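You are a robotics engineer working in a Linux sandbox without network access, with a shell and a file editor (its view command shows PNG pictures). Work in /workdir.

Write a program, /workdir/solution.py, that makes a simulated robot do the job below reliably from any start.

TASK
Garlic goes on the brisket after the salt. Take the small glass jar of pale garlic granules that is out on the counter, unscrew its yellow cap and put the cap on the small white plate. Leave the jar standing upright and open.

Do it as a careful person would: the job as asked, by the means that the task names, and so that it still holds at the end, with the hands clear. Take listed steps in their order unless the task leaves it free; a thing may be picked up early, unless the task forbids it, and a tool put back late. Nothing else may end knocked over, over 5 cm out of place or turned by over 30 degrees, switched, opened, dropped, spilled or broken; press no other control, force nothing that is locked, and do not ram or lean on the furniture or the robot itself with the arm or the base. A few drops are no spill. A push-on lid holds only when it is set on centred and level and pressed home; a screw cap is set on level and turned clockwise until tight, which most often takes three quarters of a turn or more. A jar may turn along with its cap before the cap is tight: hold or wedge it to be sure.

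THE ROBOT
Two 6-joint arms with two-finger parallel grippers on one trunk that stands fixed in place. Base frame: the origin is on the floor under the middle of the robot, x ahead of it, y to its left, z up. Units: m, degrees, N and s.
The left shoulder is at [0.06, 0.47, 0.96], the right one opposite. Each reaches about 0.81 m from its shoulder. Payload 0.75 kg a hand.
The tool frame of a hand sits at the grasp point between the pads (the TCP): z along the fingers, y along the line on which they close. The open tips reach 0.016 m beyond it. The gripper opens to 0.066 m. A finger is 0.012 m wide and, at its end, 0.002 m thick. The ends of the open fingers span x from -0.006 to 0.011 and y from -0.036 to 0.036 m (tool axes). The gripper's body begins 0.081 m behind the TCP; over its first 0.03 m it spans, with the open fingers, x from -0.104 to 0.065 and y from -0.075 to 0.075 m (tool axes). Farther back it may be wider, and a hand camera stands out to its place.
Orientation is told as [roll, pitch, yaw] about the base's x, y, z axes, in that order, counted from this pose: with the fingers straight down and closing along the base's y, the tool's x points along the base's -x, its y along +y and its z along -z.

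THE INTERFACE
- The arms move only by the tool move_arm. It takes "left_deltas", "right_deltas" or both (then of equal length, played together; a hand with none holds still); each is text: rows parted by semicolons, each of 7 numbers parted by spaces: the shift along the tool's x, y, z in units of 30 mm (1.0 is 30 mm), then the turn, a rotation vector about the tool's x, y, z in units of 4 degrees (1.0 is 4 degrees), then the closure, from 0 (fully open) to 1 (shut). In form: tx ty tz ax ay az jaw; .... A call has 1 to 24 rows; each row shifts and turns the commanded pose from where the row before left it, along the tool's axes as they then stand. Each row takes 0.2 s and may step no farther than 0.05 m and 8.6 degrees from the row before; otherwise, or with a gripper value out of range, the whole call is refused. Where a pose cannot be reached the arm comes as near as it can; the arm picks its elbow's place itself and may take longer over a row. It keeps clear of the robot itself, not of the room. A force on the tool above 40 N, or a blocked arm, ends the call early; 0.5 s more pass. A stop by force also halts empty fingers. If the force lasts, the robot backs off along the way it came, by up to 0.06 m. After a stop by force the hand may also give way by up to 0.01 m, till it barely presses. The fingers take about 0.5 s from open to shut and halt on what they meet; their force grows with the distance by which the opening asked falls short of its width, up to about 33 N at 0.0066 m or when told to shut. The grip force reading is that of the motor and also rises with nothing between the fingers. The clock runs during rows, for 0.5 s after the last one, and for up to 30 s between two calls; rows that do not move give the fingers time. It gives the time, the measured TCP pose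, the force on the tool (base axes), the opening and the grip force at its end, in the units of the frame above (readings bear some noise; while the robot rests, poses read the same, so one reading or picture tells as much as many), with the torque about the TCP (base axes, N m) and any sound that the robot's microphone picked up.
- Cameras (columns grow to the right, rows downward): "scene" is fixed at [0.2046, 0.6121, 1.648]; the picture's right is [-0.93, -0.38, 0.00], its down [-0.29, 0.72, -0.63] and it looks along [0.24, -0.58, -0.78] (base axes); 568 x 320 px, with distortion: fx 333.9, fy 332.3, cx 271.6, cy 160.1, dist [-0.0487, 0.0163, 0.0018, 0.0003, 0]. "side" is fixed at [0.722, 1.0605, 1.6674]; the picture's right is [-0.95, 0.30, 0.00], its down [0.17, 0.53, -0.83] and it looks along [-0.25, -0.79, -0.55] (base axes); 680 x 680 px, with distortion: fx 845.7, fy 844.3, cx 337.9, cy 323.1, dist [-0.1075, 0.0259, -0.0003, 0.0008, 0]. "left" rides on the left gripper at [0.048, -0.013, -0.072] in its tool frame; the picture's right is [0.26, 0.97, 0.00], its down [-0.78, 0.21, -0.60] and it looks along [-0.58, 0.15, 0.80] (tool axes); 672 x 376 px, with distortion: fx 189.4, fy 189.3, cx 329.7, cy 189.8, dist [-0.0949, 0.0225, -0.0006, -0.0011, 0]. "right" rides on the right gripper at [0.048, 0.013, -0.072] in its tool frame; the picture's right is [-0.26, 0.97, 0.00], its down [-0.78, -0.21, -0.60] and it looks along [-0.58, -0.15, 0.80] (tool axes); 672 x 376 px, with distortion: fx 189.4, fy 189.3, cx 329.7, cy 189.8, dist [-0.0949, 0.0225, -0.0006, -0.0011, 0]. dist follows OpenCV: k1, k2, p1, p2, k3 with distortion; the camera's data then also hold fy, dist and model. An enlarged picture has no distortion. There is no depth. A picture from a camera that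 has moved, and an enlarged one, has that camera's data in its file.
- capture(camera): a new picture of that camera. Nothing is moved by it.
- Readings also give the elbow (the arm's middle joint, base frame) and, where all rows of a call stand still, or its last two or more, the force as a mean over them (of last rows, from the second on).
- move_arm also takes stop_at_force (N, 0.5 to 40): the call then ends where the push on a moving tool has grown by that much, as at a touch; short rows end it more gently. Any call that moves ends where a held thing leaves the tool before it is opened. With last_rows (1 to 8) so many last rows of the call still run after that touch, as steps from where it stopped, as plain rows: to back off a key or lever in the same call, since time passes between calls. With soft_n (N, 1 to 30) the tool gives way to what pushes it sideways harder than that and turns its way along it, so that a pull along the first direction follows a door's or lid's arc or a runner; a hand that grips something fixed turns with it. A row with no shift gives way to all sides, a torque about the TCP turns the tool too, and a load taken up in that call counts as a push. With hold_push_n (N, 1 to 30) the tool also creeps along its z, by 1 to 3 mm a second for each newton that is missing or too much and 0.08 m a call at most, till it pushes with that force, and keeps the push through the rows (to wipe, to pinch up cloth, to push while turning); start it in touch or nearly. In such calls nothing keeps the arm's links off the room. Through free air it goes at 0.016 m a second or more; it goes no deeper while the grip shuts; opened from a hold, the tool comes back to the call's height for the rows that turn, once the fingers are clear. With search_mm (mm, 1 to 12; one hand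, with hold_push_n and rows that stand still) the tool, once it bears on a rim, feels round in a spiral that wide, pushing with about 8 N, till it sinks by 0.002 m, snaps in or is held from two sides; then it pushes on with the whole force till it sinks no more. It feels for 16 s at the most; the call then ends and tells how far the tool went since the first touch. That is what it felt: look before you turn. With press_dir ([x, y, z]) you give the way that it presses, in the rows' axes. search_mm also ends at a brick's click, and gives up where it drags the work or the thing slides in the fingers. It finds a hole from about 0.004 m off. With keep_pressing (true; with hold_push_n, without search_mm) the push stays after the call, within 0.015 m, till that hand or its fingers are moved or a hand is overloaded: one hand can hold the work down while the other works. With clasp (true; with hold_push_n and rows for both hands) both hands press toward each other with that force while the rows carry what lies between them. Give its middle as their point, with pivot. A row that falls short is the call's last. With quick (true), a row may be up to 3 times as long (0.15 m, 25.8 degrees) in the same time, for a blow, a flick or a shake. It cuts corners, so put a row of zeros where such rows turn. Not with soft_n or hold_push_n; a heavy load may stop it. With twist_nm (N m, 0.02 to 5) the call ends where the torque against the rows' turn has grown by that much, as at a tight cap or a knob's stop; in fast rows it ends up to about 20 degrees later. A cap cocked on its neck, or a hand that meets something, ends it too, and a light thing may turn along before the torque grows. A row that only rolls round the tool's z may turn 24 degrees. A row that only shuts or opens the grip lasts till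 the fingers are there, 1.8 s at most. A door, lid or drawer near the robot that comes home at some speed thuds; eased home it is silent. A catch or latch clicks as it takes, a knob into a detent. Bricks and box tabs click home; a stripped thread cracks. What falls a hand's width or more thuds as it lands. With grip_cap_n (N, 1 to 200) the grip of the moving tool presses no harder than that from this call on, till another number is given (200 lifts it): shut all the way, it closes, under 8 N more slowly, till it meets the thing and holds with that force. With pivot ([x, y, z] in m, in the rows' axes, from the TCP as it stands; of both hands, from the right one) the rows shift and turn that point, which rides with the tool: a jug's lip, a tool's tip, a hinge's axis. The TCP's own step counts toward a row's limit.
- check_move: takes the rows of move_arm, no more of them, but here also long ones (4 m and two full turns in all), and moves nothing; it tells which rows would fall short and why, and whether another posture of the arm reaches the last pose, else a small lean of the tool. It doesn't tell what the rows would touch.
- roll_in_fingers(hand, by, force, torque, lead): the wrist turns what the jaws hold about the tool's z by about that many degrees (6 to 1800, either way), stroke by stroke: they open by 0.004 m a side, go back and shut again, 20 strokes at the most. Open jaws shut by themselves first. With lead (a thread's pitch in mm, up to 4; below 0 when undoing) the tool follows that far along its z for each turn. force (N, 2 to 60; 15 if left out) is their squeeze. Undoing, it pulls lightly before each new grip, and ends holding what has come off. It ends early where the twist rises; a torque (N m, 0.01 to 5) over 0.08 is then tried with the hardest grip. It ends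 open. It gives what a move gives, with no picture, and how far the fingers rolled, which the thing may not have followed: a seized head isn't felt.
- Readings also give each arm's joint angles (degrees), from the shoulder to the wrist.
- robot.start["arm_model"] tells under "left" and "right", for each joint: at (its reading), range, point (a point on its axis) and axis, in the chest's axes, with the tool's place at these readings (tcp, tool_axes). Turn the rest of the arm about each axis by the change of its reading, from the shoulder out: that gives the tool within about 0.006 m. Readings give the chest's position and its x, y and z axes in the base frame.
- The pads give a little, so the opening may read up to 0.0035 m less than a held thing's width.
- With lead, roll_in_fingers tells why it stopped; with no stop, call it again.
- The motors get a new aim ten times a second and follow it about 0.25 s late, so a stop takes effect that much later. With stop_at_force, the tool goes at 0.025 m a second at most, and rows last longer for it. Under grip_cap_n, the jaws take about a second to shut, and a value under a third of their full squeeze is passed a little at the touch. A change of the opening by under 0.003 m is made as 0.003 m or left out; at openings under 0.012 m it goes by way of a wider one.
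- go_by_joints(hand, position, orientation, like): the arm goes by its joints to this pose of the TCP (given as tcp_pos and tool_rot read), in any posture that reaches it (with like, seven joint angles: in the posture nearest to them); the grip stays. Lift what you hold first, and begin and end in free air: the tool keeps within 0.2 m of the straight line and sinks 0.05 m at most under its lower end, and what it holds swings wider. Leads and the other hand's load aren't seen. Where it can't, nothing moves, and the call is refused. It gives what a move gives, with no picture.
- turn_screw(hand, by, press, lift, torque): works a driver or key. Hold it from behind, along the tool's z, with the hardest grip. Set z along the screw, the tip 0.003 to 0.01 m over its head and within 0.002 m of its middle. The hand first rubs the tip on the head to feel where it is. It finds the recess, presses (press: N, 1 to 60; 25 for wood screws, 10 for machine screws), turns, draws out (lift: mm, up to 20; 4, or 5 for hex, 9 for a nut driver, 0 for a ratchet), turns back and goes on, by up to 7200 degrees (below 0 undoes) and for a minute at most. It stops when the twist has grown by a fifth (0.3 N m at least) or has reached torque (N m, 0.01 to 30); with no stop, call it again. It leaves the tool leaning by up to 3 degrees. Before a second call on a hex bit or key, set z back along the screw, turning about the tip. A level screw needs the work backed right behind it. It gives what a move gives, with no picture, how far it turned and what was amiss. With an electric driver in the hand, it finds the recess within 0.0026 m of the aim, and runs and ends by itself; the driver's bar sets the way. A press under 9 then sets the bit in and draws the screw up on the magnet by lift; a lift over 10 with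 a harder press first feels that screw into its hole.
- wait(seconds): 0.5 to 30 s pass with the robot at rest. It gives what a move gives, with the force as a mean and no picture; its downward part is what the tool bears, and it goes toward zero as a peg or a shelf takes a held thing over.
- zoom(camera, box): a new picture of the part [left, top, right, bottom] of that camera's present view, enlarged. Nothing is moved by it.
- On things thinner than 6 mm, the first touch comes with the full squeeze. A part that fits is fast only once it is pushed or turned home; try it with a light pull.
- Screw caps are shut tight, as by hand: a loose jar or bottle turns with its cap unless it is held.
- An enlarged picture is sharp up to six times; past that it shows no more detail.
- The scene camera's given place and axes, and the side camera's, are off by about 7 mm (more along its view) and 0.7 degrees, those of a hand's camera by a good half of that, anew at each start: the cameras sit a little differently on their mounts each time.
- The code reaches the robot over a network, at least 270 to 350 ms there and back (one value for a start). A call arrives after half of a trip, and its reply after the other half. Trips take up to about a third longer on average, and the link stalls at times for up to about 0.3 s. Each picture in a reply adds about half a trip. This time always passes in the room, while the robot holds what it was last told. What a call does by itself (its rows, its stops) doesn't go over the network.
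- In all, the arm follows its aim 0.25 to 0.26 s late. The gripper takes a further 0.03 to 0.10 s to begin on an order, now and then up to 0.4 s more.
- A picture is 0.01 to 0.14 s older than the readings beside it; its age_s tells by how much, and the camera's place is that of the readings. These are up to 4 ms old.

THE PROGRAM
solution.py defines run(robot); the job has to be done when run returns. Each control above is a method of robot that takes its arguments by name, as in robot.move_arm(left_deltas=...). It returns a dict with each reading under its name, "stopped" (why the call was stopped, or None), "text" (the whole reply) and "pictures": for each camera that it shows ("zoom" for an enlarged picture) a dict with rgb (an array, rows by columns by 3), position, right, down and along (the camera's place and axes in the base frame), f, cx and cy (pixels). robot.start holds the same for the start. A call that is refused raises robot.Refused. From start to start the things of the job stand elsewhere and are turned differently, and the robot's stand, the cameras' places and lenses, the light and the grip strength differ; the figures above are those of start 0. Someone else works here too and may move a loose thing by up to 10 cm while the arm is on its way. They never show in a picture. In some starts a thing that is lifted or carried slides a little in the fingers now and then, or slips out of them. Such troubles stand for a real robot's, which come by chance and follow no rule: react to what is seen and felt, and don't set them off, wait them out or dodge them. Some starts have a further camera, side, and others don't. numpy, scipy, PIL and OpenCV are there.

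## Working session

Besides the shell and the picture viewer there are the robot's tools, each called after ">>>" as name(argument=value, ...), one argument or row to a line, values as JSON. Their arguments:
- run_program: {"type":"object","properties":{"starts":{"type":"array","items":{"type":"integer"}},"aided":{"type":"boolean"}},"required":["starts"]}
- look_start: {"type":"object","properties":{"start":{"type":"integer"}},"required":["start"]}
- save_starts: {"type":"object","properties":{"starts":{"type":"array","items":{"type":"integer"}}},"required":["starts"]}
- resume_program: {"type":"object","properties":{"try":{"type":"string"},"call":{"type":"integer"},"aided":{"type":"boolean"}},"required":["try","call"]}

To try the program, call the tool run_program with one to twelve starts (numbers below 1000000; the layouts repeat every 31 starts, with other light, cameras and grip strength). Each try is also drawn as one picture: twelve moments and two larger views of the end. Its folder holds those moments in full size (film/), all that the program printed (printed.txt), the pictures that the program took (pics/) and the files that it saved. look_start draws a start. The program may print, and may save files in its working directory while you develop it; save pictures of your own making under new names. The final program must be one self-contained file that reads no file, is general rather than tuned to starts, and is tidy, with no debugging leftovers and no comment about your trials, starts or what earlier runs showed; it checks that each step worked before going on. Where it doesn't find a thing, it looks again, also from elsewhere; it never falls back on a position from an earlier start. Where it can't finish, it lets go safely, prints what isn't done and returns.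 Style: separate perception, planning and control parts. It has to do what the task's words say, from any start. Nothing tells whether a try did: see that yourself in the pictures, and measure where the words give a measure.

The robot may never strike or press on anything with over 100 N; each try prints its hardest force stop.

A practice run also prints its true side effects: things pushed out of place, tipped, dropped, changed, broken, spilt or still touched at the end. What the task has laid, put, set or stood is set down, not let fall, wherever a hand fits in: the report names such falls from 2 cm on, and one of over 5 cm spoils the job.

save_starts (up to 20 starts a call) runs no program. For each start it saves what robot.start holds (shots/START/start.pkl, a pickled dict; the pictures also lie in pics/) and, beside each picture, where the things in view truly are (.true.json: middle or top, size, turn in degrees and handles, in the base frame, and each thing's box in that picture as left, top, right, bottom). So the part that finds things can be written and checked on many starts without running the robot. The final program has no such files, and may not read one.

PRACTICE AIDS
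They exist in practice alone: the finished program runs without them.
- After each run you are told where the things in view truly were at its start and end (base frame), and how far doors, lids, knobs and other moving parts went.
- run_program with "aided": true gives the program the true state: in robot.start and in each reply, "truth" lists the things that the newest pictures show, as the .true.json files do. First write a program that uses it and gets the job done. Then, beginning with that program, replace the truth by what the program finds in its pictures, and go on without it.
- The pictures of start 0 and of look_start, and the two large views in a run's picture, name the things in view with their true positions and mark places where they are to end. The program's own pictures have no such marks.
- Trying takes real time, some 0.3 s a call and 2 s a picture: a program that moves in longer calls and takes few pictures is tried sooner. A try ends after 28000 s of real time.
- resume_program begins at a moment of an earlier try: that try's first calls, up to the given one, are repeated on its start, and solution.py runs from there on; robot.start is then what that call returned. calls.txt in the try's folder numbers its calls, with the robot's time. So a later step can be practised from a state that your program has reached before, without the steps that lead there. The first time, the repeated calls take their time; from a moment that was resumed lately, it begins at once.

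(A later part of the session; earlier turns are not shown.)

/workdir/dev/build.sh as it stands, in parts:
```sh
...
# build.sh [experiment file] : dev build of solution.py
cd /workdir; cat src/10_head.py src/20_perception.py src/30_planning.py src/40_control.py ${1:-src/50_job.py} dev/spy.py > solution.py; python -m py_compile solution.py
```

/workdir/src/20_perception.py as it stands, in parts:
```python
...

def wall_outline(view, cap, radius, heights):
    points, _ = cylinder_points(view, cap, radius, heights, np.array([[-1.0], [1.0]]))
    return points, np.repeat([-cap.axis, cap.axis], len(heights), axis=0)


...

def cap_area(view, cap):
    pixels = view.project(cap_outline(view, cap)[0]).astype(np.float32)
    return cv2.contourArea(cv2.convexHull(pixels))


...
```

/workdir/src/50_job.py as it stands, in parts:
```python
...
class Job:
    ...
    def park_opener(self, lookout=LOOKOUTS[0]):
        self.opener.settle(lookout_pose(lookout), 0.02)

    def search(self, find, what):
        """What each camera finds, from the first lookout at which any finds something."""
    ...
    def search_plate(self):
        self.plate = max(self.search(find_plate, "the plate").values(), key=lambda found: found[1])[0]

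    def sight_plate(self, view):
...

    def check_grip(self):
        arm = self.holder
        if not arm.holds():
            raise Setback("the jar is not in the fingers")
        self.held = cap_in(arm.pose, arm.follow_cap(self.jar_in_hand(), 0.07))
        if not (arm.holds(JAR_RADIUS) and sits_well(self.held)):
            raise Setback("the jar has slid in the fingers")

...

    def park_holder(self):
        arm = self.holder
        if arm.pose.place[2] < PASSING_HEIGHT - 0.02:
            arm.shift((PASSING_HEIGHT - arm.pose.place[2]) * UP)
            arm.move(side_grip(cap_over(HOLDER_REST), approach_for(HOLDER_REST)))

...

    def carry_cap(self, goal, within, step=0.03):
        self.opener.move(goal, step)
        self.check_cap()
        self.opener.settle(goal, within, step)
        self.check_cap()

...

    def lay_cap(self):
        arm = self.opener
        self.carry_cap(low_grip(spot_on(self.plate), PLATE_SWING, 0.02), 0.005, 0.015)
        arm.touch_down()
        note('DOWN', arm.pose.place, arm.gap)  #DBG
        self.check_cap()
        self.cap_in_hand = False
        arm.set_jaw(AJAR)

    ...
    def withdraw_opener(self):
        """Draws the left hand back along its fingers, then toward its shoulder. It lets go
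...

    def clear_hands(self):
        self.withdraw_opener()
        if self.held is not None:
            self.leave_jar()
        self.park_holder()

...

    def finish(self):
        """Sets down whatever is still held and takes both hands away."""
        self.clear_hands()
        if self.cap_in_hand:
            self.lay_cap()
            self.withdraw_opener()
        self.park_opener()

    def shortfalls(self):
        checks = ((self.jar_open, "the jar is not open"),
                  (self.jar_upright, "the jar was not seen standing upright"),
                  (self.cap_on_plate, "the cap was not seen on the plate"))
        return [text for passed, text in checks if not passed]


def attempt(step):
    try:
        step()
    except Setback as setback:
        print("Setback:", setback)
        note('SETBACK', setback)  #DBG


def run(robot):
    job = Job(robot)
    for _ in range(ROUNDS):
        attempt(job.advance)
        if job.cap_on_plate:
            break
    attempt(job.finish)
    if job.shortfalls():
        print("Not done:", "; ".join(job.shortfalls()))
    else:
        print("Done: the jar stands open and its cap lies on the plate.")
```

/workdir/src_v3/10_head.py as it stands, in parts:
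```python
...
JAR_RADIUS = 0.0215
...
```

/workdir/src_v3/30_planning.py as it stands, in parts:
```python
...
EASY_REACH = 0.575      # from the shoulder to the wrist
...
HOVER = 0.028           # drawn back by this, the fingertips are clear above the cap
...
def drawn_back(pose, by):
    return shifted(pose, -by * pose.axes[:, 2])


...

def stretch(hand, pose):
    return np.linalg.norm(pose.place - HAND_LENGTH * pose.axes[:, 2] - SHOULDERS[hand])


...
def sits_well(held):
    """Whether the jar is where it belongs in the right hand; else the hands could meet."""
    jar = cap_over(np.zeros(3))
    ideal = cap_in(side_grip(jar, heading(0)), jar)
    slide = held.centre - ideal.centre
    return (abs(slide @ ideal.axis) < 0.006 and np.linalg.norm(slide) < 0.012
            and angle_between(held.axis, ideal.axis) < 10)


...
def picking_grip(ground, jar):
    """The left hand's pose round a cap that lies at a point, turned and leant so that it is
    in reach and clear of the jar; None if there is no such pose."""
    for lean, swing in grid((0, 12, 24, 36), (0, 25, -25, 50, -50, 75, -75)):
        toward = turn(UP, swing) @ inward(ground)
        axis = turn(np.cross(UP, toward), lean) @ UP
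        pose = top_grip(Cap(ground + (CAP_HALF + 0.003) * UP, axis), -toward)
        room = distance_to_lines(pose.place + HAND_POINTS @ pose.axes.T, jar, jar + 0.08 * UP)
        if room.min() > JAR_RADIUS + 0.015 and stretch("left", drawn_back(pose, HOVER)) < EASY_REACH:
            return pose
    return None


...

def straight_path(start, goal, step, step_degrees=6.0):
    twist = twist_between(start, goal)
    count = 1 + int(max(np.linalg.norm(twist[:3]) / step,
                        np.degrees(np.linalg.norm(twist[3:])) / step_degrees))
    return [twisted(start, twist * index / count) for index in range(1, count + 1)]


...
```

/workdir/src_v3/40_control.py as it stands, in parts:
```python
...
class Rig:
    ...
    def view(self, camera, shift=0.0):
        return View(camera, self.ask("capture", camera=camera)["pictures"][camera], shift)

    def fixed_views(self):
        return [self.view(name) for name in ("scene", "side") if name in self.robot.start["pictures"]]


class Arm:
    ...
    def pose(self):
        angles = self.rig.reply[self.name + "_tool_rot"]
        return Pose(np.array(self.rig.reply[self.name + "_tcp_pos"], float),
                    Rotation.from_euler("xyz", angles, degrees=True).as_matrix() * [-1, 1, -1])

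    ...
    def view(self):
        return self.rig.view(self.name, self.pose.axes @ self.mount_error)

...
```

```bash
cd /workdir && grep -n -E "truth|^#|^      l " runs/008_start6/log.txt | awk -F: '$1>150' | sed -E "s/'spice jar': \([^)]*\)//; s/ +/ /g" | cut -c1-170 | head -60
```

```text
151:#63 move_arm {'left_deltas': 1} t=111.2
152: l [0.3893, -0.0362, 1.0102] [20.3, 18.1, 171.2] F[-7.9, 11.5, -0.1] T[0.3, 0.19, -0.01] gap 0.066 0.0 q[57, 33, 0, 55, 1, 65, -136]
153: truth {, 'side plate': ([0.493, 0.168, 0.92], 0, -59.0), 'lid': ([0.392, -0.039, 1.004], 25, -72.0)}
154:#64 zoom {'camera': 'left', 'box': [215, 29, 447, 261]} t=None
157:#65 move_arm {'left_deltas': 2} t=113.8
158: l [0.3911, -0.0361, 1.0078] [20.0, 18.2, 171.5] F[3.1, -5.4, 8.4] T[0.59, 0.23, 0.04] gap 0.0381 32.6 q[57, 33, 0, 55, 1, 65, -135]
160:#66 move_arm {'left_deltas': 10} t=116.7
161: l [0.3928, -0.0359, 1.009] [22.5, -15.1, -115.4] F[-2.0, 4.1, 2.6] T[-0.16, -0.15, -0.03] gap 0.0381 32.7 q[56, 34, 0, 55, 0, 65, -56]
162:#67 move_arm {'left_deltas': 3} t=118.1
163: l [0.3904, -0.0341, 1.0082] [21.6, -15.1, -114.6] F[14.9, -22.0, 5.4] T[-0.24, -0.01, -0.02] gap 0.0381 33.5 q[57, 33, 0, 55, 1, 66, -55]
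165:#68 move_arm {'left_deltas': 3} t=119.6
166: l [0.3869, -0.0283, 1.0161] [21.2, -14.7, -114.5] F[16.8, -24.1, 3.0] T[-0.38, -0.13, 0.0] gap 0.0381 33.1 q[57, 32, 0, 55, 0, 67, -55]
168:#69 move_arm {'left_deltas': 1} t=120.7
169: l [0.3824, -0.0215, 1.0315] [21.0, -14.6, -114.5] F[12.4, -19.2, 3.4] T[-0.22, -0.22, 0.01] gap 0.0381 32.7 q[57, 30, 0, 55, 0, 69, -55]
170:#70 move_arm {'left_deltas': 3} t=122.1
171: l [0.3432, 0.0377, 1.0503] [21.1, -14.6, -114.4] F[10.1, -16.2, 4.8] T[0.31, 0.1, 0.03] gap 0.0381 33.4 q[57, 14, 0, 77, 0, 64, -55]
172:#71 move_arm {'right_deltas': 5} t=124.0
174:#72 move_arm {'right_deltas': 12, 'hold_push_n': 2, 'press_dir': [0.9719610005785463, -0.031912446483129964, 0.23296654076028306]} t=127.2
176:#73 move_arm {'left_deltas': 10} t=130.1
177: l [0.3632, 0.1327, 1.0664] [0.4, -3.8, -58.0] F[-12.9, 13.7, -8.4] T[-0.16, -0.28, 0.01] gap 0.0381 33.3 q[48, 16, 0, 67, 0, 93, -10]
178:#74 move_arm {'left_deltas': 10} t=133.0
179: l [0.3665, 0.1305, 1.054] [-1.2, -1.4, -3.0] F[-11.5, 13.8, -7.8] T[-0.33, -0.2, -0.02] gap 0.0381 32.9 q[48, 19, 0, 66, 0, 94, 45]
180: truth {, 'side plate': ([0.493, 0.168, 0.92], 0, -59.0), 'lid': ([0.364, 0.129, 1.048], 5, 118.0)}
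181:#75 capture {'camera': 'left'} t=None
183:#76 move_arm {'left_deltas': 5} t=135.7
184: l [0.4691, 0.18, 0.9915] [0.2, 0.4, 6.9] F[-16.7, 12.5, -4.2] T[0.26, 0.19, 0.03] gap 0.0381 33.0 q[35, 30, 0, 59, 0, 91, 42]
185: truth {, 'side plate': ([0.493, 0.168, 0.92], 0, -59.0), 'lid': ([0.468, 0.179, 0.985], 4, 128.0)}
186:#77 capture {'camera': 'left'} t=None
188:#78 move_arm {'left_deltas': 3} t=137.9
189: l [0.4983, 0.1719, 0.9565] [-0.2, 0.3, 6.0] F[-19.1, 12.1, -4.5] T[0.04, 0.04, 0.02] gap 0.0381 32.9 q[34, 38, 0, 53, 0, 89, 40]
190:#79 move_arm {'left_deltas': 12, 'hold_push_n': 2, 'press_dir': [-0.005235963831419579, 0.0034906035662378133, 0.9999801999887296]} t=141.1
191: l [0.5002, 0.1711, 0.9394] [-0.7, -0.3, 6.0] F[2.8, -2.4, 5.4] T[0.23, 0.25, 0.05] gap 0.0381 32.7 q[34, 38, 0, 56, 0, 85, 40]
192:#80 move_arm {'left_deltas': 12, 'hold_push_n': 2, 'press_dir': [0.00523596383141958, 0.012216833367622531, 0.999911662930893]} t=144.3
193: l [0.5009, 0.1712, 0.9335] [-0.7, -0.3, 6.0] F[1.8, -2.4, 7.3] T[0.2, 0.15, 0.06] gap 0.0381 32.8 q[34, 38, 0, 57, 0, 84, 40]
194:#81 move_arm {'left_deltas': 12, 'hold_push_n': 2, 'press_dir': [0.00523596383141958, 0.012216833367622531, 0.999911662930893]} t=147.6
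195: l [0.5011, 0.1712, 0.9335] [-0.8, -0.3, 6.0] F[0.1, -0.6, 6.0] T[0.15, 0.03, 0.0] gap 0.0381 32.9 q[34, 38, 0, 57, 0, 84, 40]
197:#82 move_arm {'left_deltas': 2} t=149.1
198: l [0.5008, 0.1713, 0.9327] [-0.7, -0.3, 6.0] F[0.1, -1.0, 5.5] T[0.15, 0.24, 0.01] gap 0.066 0.0 q[34, 38, 0, 57, 0, 84, 40]
199:#83 move_arm {'left_deltas': 2} t=150.3
200: l [0.4968, 0.1753, 0.9577] [0.9, 1.1, 5.7] F[-8.7, 6.4, -7.1] T[-0.2, -0.23, -0.01] gap 0.066 0.1 q[34, 38, 0, 52, 0, 91, 40]
201:#84 move_arm {'left_deltas': 1} t=151.4
202: l [0.4968, 0.1732, 0.9677] [0.7, 0.7, 5.8] F[-3.4, 3.9, -7.3] T[-0.23, -0.22, -0.02] gap 0.066 0.0 q[34, 38, 0, 50, 0, 92, 40]
203:#85 move_arm {'left_deltas': 3} t=152.8
204: l [0.4593, 0.1672, 1.0212] [-0.3, -0.5, 5.4] F[20.6, -14.8, 5.2] T[-0.23, -0.2, -0.07] gap 0.066 0.1 q[37, 30, 0, 54, 0, 95, 42]
205: truth {, 'side plate': ([0.493, 0.168, 0.92], 0, -59.0), 'lid': ([0.5, 0.17, 0.925], 0, 127.0)}
206:#86 zoom {'camera': 'left', 'box': [245, 84, 398, 236]} t=None
209:#87 move_arm {'right_deltas': 2} t=155.9
211:#88 move_arm {'right_deltas': 2} t=157.1
213:#89 move_arm {'right_deltas': 2} t=158.4
215:#90 move_arm {'right_deltas': 1} t=159.4
217:#91 move_arm {'right_deltas': 2} t=160.8
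219:#92 move_arm {'right_deltas': 3} t=162.2
221:#93 move_arm {'right_deltas': 3} t=163.9
223: truth {, 'side plate': ([0.493, 0.168, 0.92], 0, -59.0), 'lid': ([0.5, 0.17, 0.925], 0, 127.0)}
224:#94 capture {'camera': 'right'} t=None
```

```bash
cd /workdir && grep -n -E "truth|^#|^      [lr] " runs/008_start6/log.txt | awk -F: '$1>112 && $1<142' | sed -E "s/'spice jar': \([^)]*\)//; s/ +/ /g" | cut -c1-150; echo; grep -n -E "truth|^#|^      [lr] " runs/009_start29/log.txt | sed -E "s/ +/ /g" | cut -c1-200 | awk '/t=138.1/{f=1} f{print} /t=157.0/{n++} n{k++} k>3{exit}'
```

```text
115:#47 move_arm {'left_deltas': 1} t=83.2
116: l [0.3879, -0.0359, 1.0014] [19.7, 17.5, 171.4] F[-3.1, 4.3, -1.4] T[0.26, 0.21, 0.04] gap 0.066 0.1 q[57, 33, 0, 56, 1, 64, -135]
117:#48 move_arm {'left_deltas': 1} t=84.4
118: l [0.3903, -0.0363, 1.0034] [20.0, 18.0, 170.9] F[0.5, -2.1, -0.1] T[0.1, 0.09, -0.02] gap 0.066 0.1 q[57, 33, 0, 56, 1, 64, -136]
119:#49 move_arm {'left_deltas': 1} t=85.5
120: l [0.3902, -0.0354, 1.0032] [19.8, 17.8, 171.2] F[-4.4, 9.0, -7.6] T[-0.28, -0.18, -0.01] gap 0.066 0.1 q[57, 33, 0, 56, 1, 64, -136]
121:#50 move_arm {'left_deltas': 1} t=86.5
122: l [0.3909, -0.0351, 1.005] [19.7, 18.0, 171.6] F[-4.0, 6.8, -7.8] T[-0.3, -0.11, -0.04] gap 0.066 0.2 q[57, 33, 0, 56, 0, 65, -135]
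123:#51 move_arm {'left_deltas': 1} t=87.5
124: l [0.3899, -0.0367, 1.0056] [20.1, 18.0, 171.7] F[1.6, -1.6, -3.0] T[0.1, -0.04, 0.0] gap 0.066 0.1 q[57, 33, 0, 55, 1, 64, -135]
125:#52 move_arm {'left_deltas': 2} t=89.0
126: l [0.3909, -0.0365, 1.0058] [20.2, 18.1, 171.8] F[2.1, -0.5, -0.3] T[-0.31, -0.07, 0.07] gap 0.0381 32.9 q[57, 33, 0, 56, 1, 64, -135]
128:#53 move_arm {'left_deltas': 10} t=91.8
129: l [0.3914, -0.036, 1.0066] [22.5, -15.4, -115.2] F[1.2, -0.4, -5.8] T[-0.29, -0.34, 0.01] gap 0.0381 32.9 q[57, 33, 0, 56, 1, 64, -56]
130:#54 move_arm {'left_deltas': 2} t=93.3
131: l [0.3901, -0.0364, 1.0066] [22.3, -15.5, -115.1] F[1.3, -0.5, -5.5] T[-0.18, -0.24, 0.01] gap 0.066 0.0 q[57, 33, 0, 56, 1, 64, -56]
132:#55 move_arm {'left_deltas': 14} t=96.9
133: l [0.3886, -0.0371, 1.0071] [20.6, 17.8, 172.0] F[5.8, -6.7, -0.4] T[0.15, 0.16, 0.0] gap 0.066 0.0 q[57, 33, 0, 56, 1, 64, -135]
134: truth {, 'side plate': ([0.493, 0.168, 0.92], 0, -59.0), 'lid': ([0.392, -0.039, 1.003], 26, -150.0)}
135:#56 zoom {'camera': 'left', 'box': [212, 27, 449, 264]} t=None
138:#57 move_arm {'left_deltas': 2} t=100.0
139: l [0.389, -0.0363, 1.0076] [20.4, 17.9, 171.8] F[-5.3, 7.8, -3.4] T[-0.32, -0.19, 0.09] gap 0.0384 33.4 q[57, 33, 0, 56, 1, 64, -135]
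141:#58 move_arm {'left_deltas': 10} t=102.8

209:#89 move_arm {'left_deltas': 3} t=138.1
210: l [0.3491, -0.1091, 1.0087] [22.5, 23.1, 169.3] F[-8.9, 17.1, -3.5] T[0.35, 0.19, 0.05] gap 0.0658 0.1 q[65, 42, 0, 42, -4, 65, -130]
211: truth {'spice jar': ([0.34, -0.132, 0.96], 33, -148.0), 'side plate': ([0.364, -0.001, 0.92], 0, 89.0), 'lid': ([0.347, -0.108, 0.998], 33, -57.0)}
212:#90 zoom {'camera': 'left', 'box': [192, 14, 446, 268]} t=None
215:#91 move_arm {'left_deltas': 2} t=140.3
216: l [0.3477, -0.1047, 0.9883] [21.7, 22.3, 168.7] F[10.5, -21.5, 7.5] T[0.07, 0.11, 0.05] gap 0.0658 0.3 q[64, 41, 0, 47, -4, 62, -130]
217:#92 move_arm {'left_deltas': 2} t=141.6
218: l [0.3452, -0.102, 0.9903] [21.4, 21.9, 168.8] F[14.3, -29.6, 2.7] T[0.22, 0.18, 0.04] gap 0.066 0.6 q[65, 40, 0, 47, -4, 62, -130]
219:#93 move_arm {'left_deltas': 2} t=142.8
220: l [0.3446, -0.1002, 1.003] [22.4, 23.0, 169.2] F[14.2, -27.3, 4.1] T[0.28, 0.25, -0.05] gap 0.0658 0.1 q[65, 39, 0, 48, -4, 62, -130]
221:#94 move_arm {'left_deltas': 2} t=144.3
222: l [0.343, -0.1015, 1.0046] [22.7, 23.0, 169.0] F[2.9, -9.5, 0.7] T[-0.22, -0.36, 0.07] gap 0.0404 33.1 q[65, 38, 0, 48, -4, 61, -130]
224:#95 move_arm {'left_deltas': 10} t=146.8
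225: l [0.3462, -0.0983, 1.0053] [31.1, 6.9, -157.5] F[5.2, -12.1, 5.0] T[0.39, 0.08, 0.09] gap 0.0378 32.9 q[65, 38, 0, 48, -5, 62, -94] STOPPED stopped in row 8 (left hand): the arm was blocked (han
226:#96 move_arm {'left_deltas': 3} t=148.2
227: l [0.3439, -0.0966, 1.0047] [30.6, 7.0, -157.9] F[12.4, -28.4, 1.6] T[-0.71, -0.31, -0.1] gap 0.0378 32.9 q[65, 38, 0, 49, -5, 62, -94]
229:#97 move_arm {'left_deltas': 3} t=149.9
230: l [0.3393, -0.0915, 1.0064] [29.8, 6.6, -157.5] F[-1.5, 2.5, 0.4] T[0.36, 0.05, 0.08] gap 0.0378 33.4 q[65, 37, 0, 51, -5, 62, -93] STOPPED stopped in row 3 (left hand): the force on the tool pas
232:#98 move_arm {'left_deltas': 3} t=151.4
233: l [0.3374, -0.0893, 1.0063] [29.6, 6.4, -157.4] F[8.4, -17.2, -1.2] T[-0.54, -0.35, 0.1] gap 0.0378 33.4 q[65, 36, 0, 52, -5, 62, -93]
235:#99 move_arm {'left_deltas': 2} t=153.2
236: l [0.3375, -0.0895, 1.0059] [29.7, 6.4, -157.3] F[5.4, -11.2, 4.5] T[0.27, 0.02, 0.0] gap 0.066 0.0 q[65, 36, 0, 52, -5, 62, -93]
237:#100 move_arm {'left_deltas': 7} t=155.5
238: l [0.3394, -0.0964, 1.0223] [23.0, 23.2, 169.1] F[-7.3, 13.5, -1.1] T[0.4, 0.08, 0.06] gap 0.066 0.0 q[65, 37, 0, 48, -4, 63, -130]
239:#101 move_arm {'left_deltas': 3} t=157.0
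240: l [0.3443, -0.1021, 1.0012] [22.3, 22.9, 168.9] F[-10.1, 20.4, -4.5] T[0.35, 0.26, -0.02] gap 0.066 0.1 q[65, 39, 0, 48, -4, 62, -130]
241: truth {'spice jar': ([0.329, -0.124, 0.961], 40, -146.0), 'side plate': ([0.429, -0.032, 0.92], 0, 91.0), 'lid': ([0.343, -0.098, 0.996], 40, -33.0)}
242:#102 zoom {'camera': 'left', 'box': [192, 12, 452, 272]} t=None
```

```bash
cd /workdir && python - <<'E'
def sub(path, old, new):
    s = open(path).read(); assert s.count(old) == 1, (path, old, s.count(old)); open(path, 'w').write(s.replace(old, new))
P='src/20_perception.py'; J='src/50_job.py'; L='src/30_planning.py'; C='src/40_control.py'
sub(L, '''    """Whether the jar is where it belongs in the right hand; else the hands could meet."""''',
'''    """Whether the jar is where it belongs in the right hand. Any lower, the two hands could
    meet; any higher, that hand's camera could touch the counter."""''')
sub(L, '''    return (abs(slide @ ideal.axis) < 0.006 and np.linalg.norm(slide) < 0.012
''', '''    return (-0.006 < slide @ ideal.axis < 0.009 and np.linalg.norm(slide) < 0.012
''')
sub(J, '''    def finish(self):
        """Sets down whatever is still held and takes both hands away."""
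        self.clear_hands()
        if self.cap_in_hand:
            self.lay_cap()
            self.withdraw_opener()
        self.park_opener()
''', '''    def give_up_cap(self):
        """Sets down a cap that is still held, where the plate was last seen."""
        if self.cap_in_hand:
            self.lay_cap()
            self.withdraw_opener()
''')
sub(J, '''def attempt(step):
    try:
        step()
    except Setback as setback:
''', '''def attempt(step):
    """Runs a step and reports what stops it: a failed check, or a fit that breaks down."""
    try:
        step()
    except (Setback, ValueError) as setback:
''')
sub(J, '''    attempt(job.finish)
''', '''    for step in (job.clear_hands, job.give_up_cap, job.park_opener):
        attempt(step)
''')
E
cat > dev/final.sh <<'E'
#!/bin/bash
cd /workdir; cat src/10_head.py src/20_perception.py src/30_planning.py src/40_control.py src/50_job.py | grep -v '#DBG' > solution.py; python -m py_compile solution.py
E
chmod +x dev/final.sh; dev/final.sh; awk 'length>100{print FILENAME":"FNR": "length}' solution.py; python -m pyflakes solution.py 2>&1 | head; python - <<'E'
import re,ast
s=open('/workdir/solution.py').read()
t=ast.parse(s)
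names=[]
for n in ast.walk(t):
    if isinstance(n,(ast.FunctionDef,ast.ClassDef)): names.append(n.name)
for n in t.body:
    if isinstance(n,ast.Assign):
        for x in ast.walk(n.targets[0]):
            if isinstance(x,ast.Name): names.append(x.id)
for n in sorted(set(names)):
    c=len(re.findall(r'\b'+n+r'\b',s))
    if c<2: print('unused',n)
print([n.name for n in ast.walk(t) if isinstance(n,ast.FunctionDef) and not ast.get_docstring(n)])
E
```

```text
solution.py:688: 101
solution.py:809: 102
solution.py:1006: 102
python3.13: No module named pyflakes
['unit', 'turn', 'angle_between', 'heading', 'sample', 'gradient', 'log_brightness', 'slope_across', 'grid', 'yellowness', 'wall_outline', 'body_outline', 'cap_area', 'in_work_area', 'shifted', 'drawn_back', 'turned', 'on_counter', 'foot_of', 'cap_over', 'stretch', 'lookout_pose', 'twisted', 'straight_path', 'run', '__init__', '_distort', 'project', 'ray', 'shows', 'changed', 'gaps', 'residuals', 'score', 'correlate', '__init__', '__init__', 'ask', 'move_arm', 'view', 'fixed_views', '__init__', 'pose', 'angles', 'gap', 'shift', 'set_jaw', 'view', 'jar_view', '__init__', 'park_opener', 'search_plate', 'jar_in_hand', 'check_grip', 'park_holder', 'check_cap', 'carry_cap', 'lay_cap', 'look_at_loose_cap', 'clear_hands', 'shortfalls', 'apart']
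```

```bash
cd /workdir && python - <<'E'
def sub(path, old, new):
    s = open(path).read(); assert s.count(old) == 1, (path, old, s.count(old)); open(path, 'w').write(s.replace(old, new))
H='src/10_head.py'; P='src/20_perception.py'; J='src/50_job.py'; L='src/30_planning.py'; C='src/40_control.py'
sub(L, '''        if room.min() > JAR_RADIUS + 0.015 and stretch("left", drawn_back(pose, HOVER)) < EASY_REACH:
            return pose
''', '''        in_reach = stretch("left", drawn_back(pose, HOVER)) < EASY_REACH
        if in_reach and room.min() > JAR_RADIUS + 0.015:
            return pose
''')
sub(C, '''        return [self.view(name) for name in ("scene", "side") if name in self.robot.start["pictures"]]
''', '''        fitted = self.robot.start["pictures"]
        return [self.view(camera) for camera in ("scene", "side") if camera in fitted]
''')
sub(J, '''        self.plate = max(self.search(find_plate, "the plate").values(), key=lambda found: found[1])[0]
''', '''        found = self.search(find_plate, "the plate")
        self.plate, _ = max(found.values(), key=lambda sighting: sighting[1])
''')
sub(L, '''def stretch(hand, pose):
''', '''def stretch(hand, pose):
    """How far the wrist is from the shoulder at a pose."""
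''')
sub(L, '''def straight_path(start, goal, step, step_degrees=6.0):
''', '''def straight_path(start, goal, step, step_degrees=6.0):
    """Evenly spaced poses after the start, up to the goal."""
''')
sub(P, '''def wall_outline(view, cap, radius, heights):
''', '''def wall_outline(view, cap, radius, heights):
    """Points and tangents on the two lines where a cylinder's wall turns out of sight."""
''')
sub(P, '''def cap_area(view, cap):
''', '''def cap_area(view, cap):
    """How many pixels a cap would cover."""
''')
sub(J, '''    def check_grip(self):
''', '''    def check_grip(self):
        """Looks how the jar sits in the holder's fingers."""
''')
sub(J, '''    def park_holder(self):
''', '''    def park_holder(self):
        """Takes the right hand up and back, out of the left one's way."""
''')
sub(J, '''    def carry_cap(self, goal, within, step=0.03):
''', '''    def carry_cap(self, goal, within, step=0.03):
        """Moves the left hand to a pose and feels whether the cap has come along."""
''')
sub(J, '''    def lay_cap(self):
''', '''    def lay_cap(self):
        """Lowers the cap till the plate bears it, and lets go."""
''')
sub(J, '''    def clear_hands(self):
''', '''    def clear_hands(self):
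        """Takes both hands off the jar and leaves it standing."""
''')
sub(J, '''    def shortfalls(self):
''', '''    def shortfalls(self):
        """What is not done."""
''')
sub(J, '''def run(robot):
''', '''def run(robot):
    """Does the job, taking it up again after each setback, and ends with the hands clear."""
''')
E
dev/final.sh; awk 'length>100{print FILENAME":"FNR": "length}' solution.py; grep -n -i -E "DBG|note\(|keep\(|truth|open\(" solution.py; wc -l solution.py; cp -r src src_v4
```

```text
1327 solution.py
```

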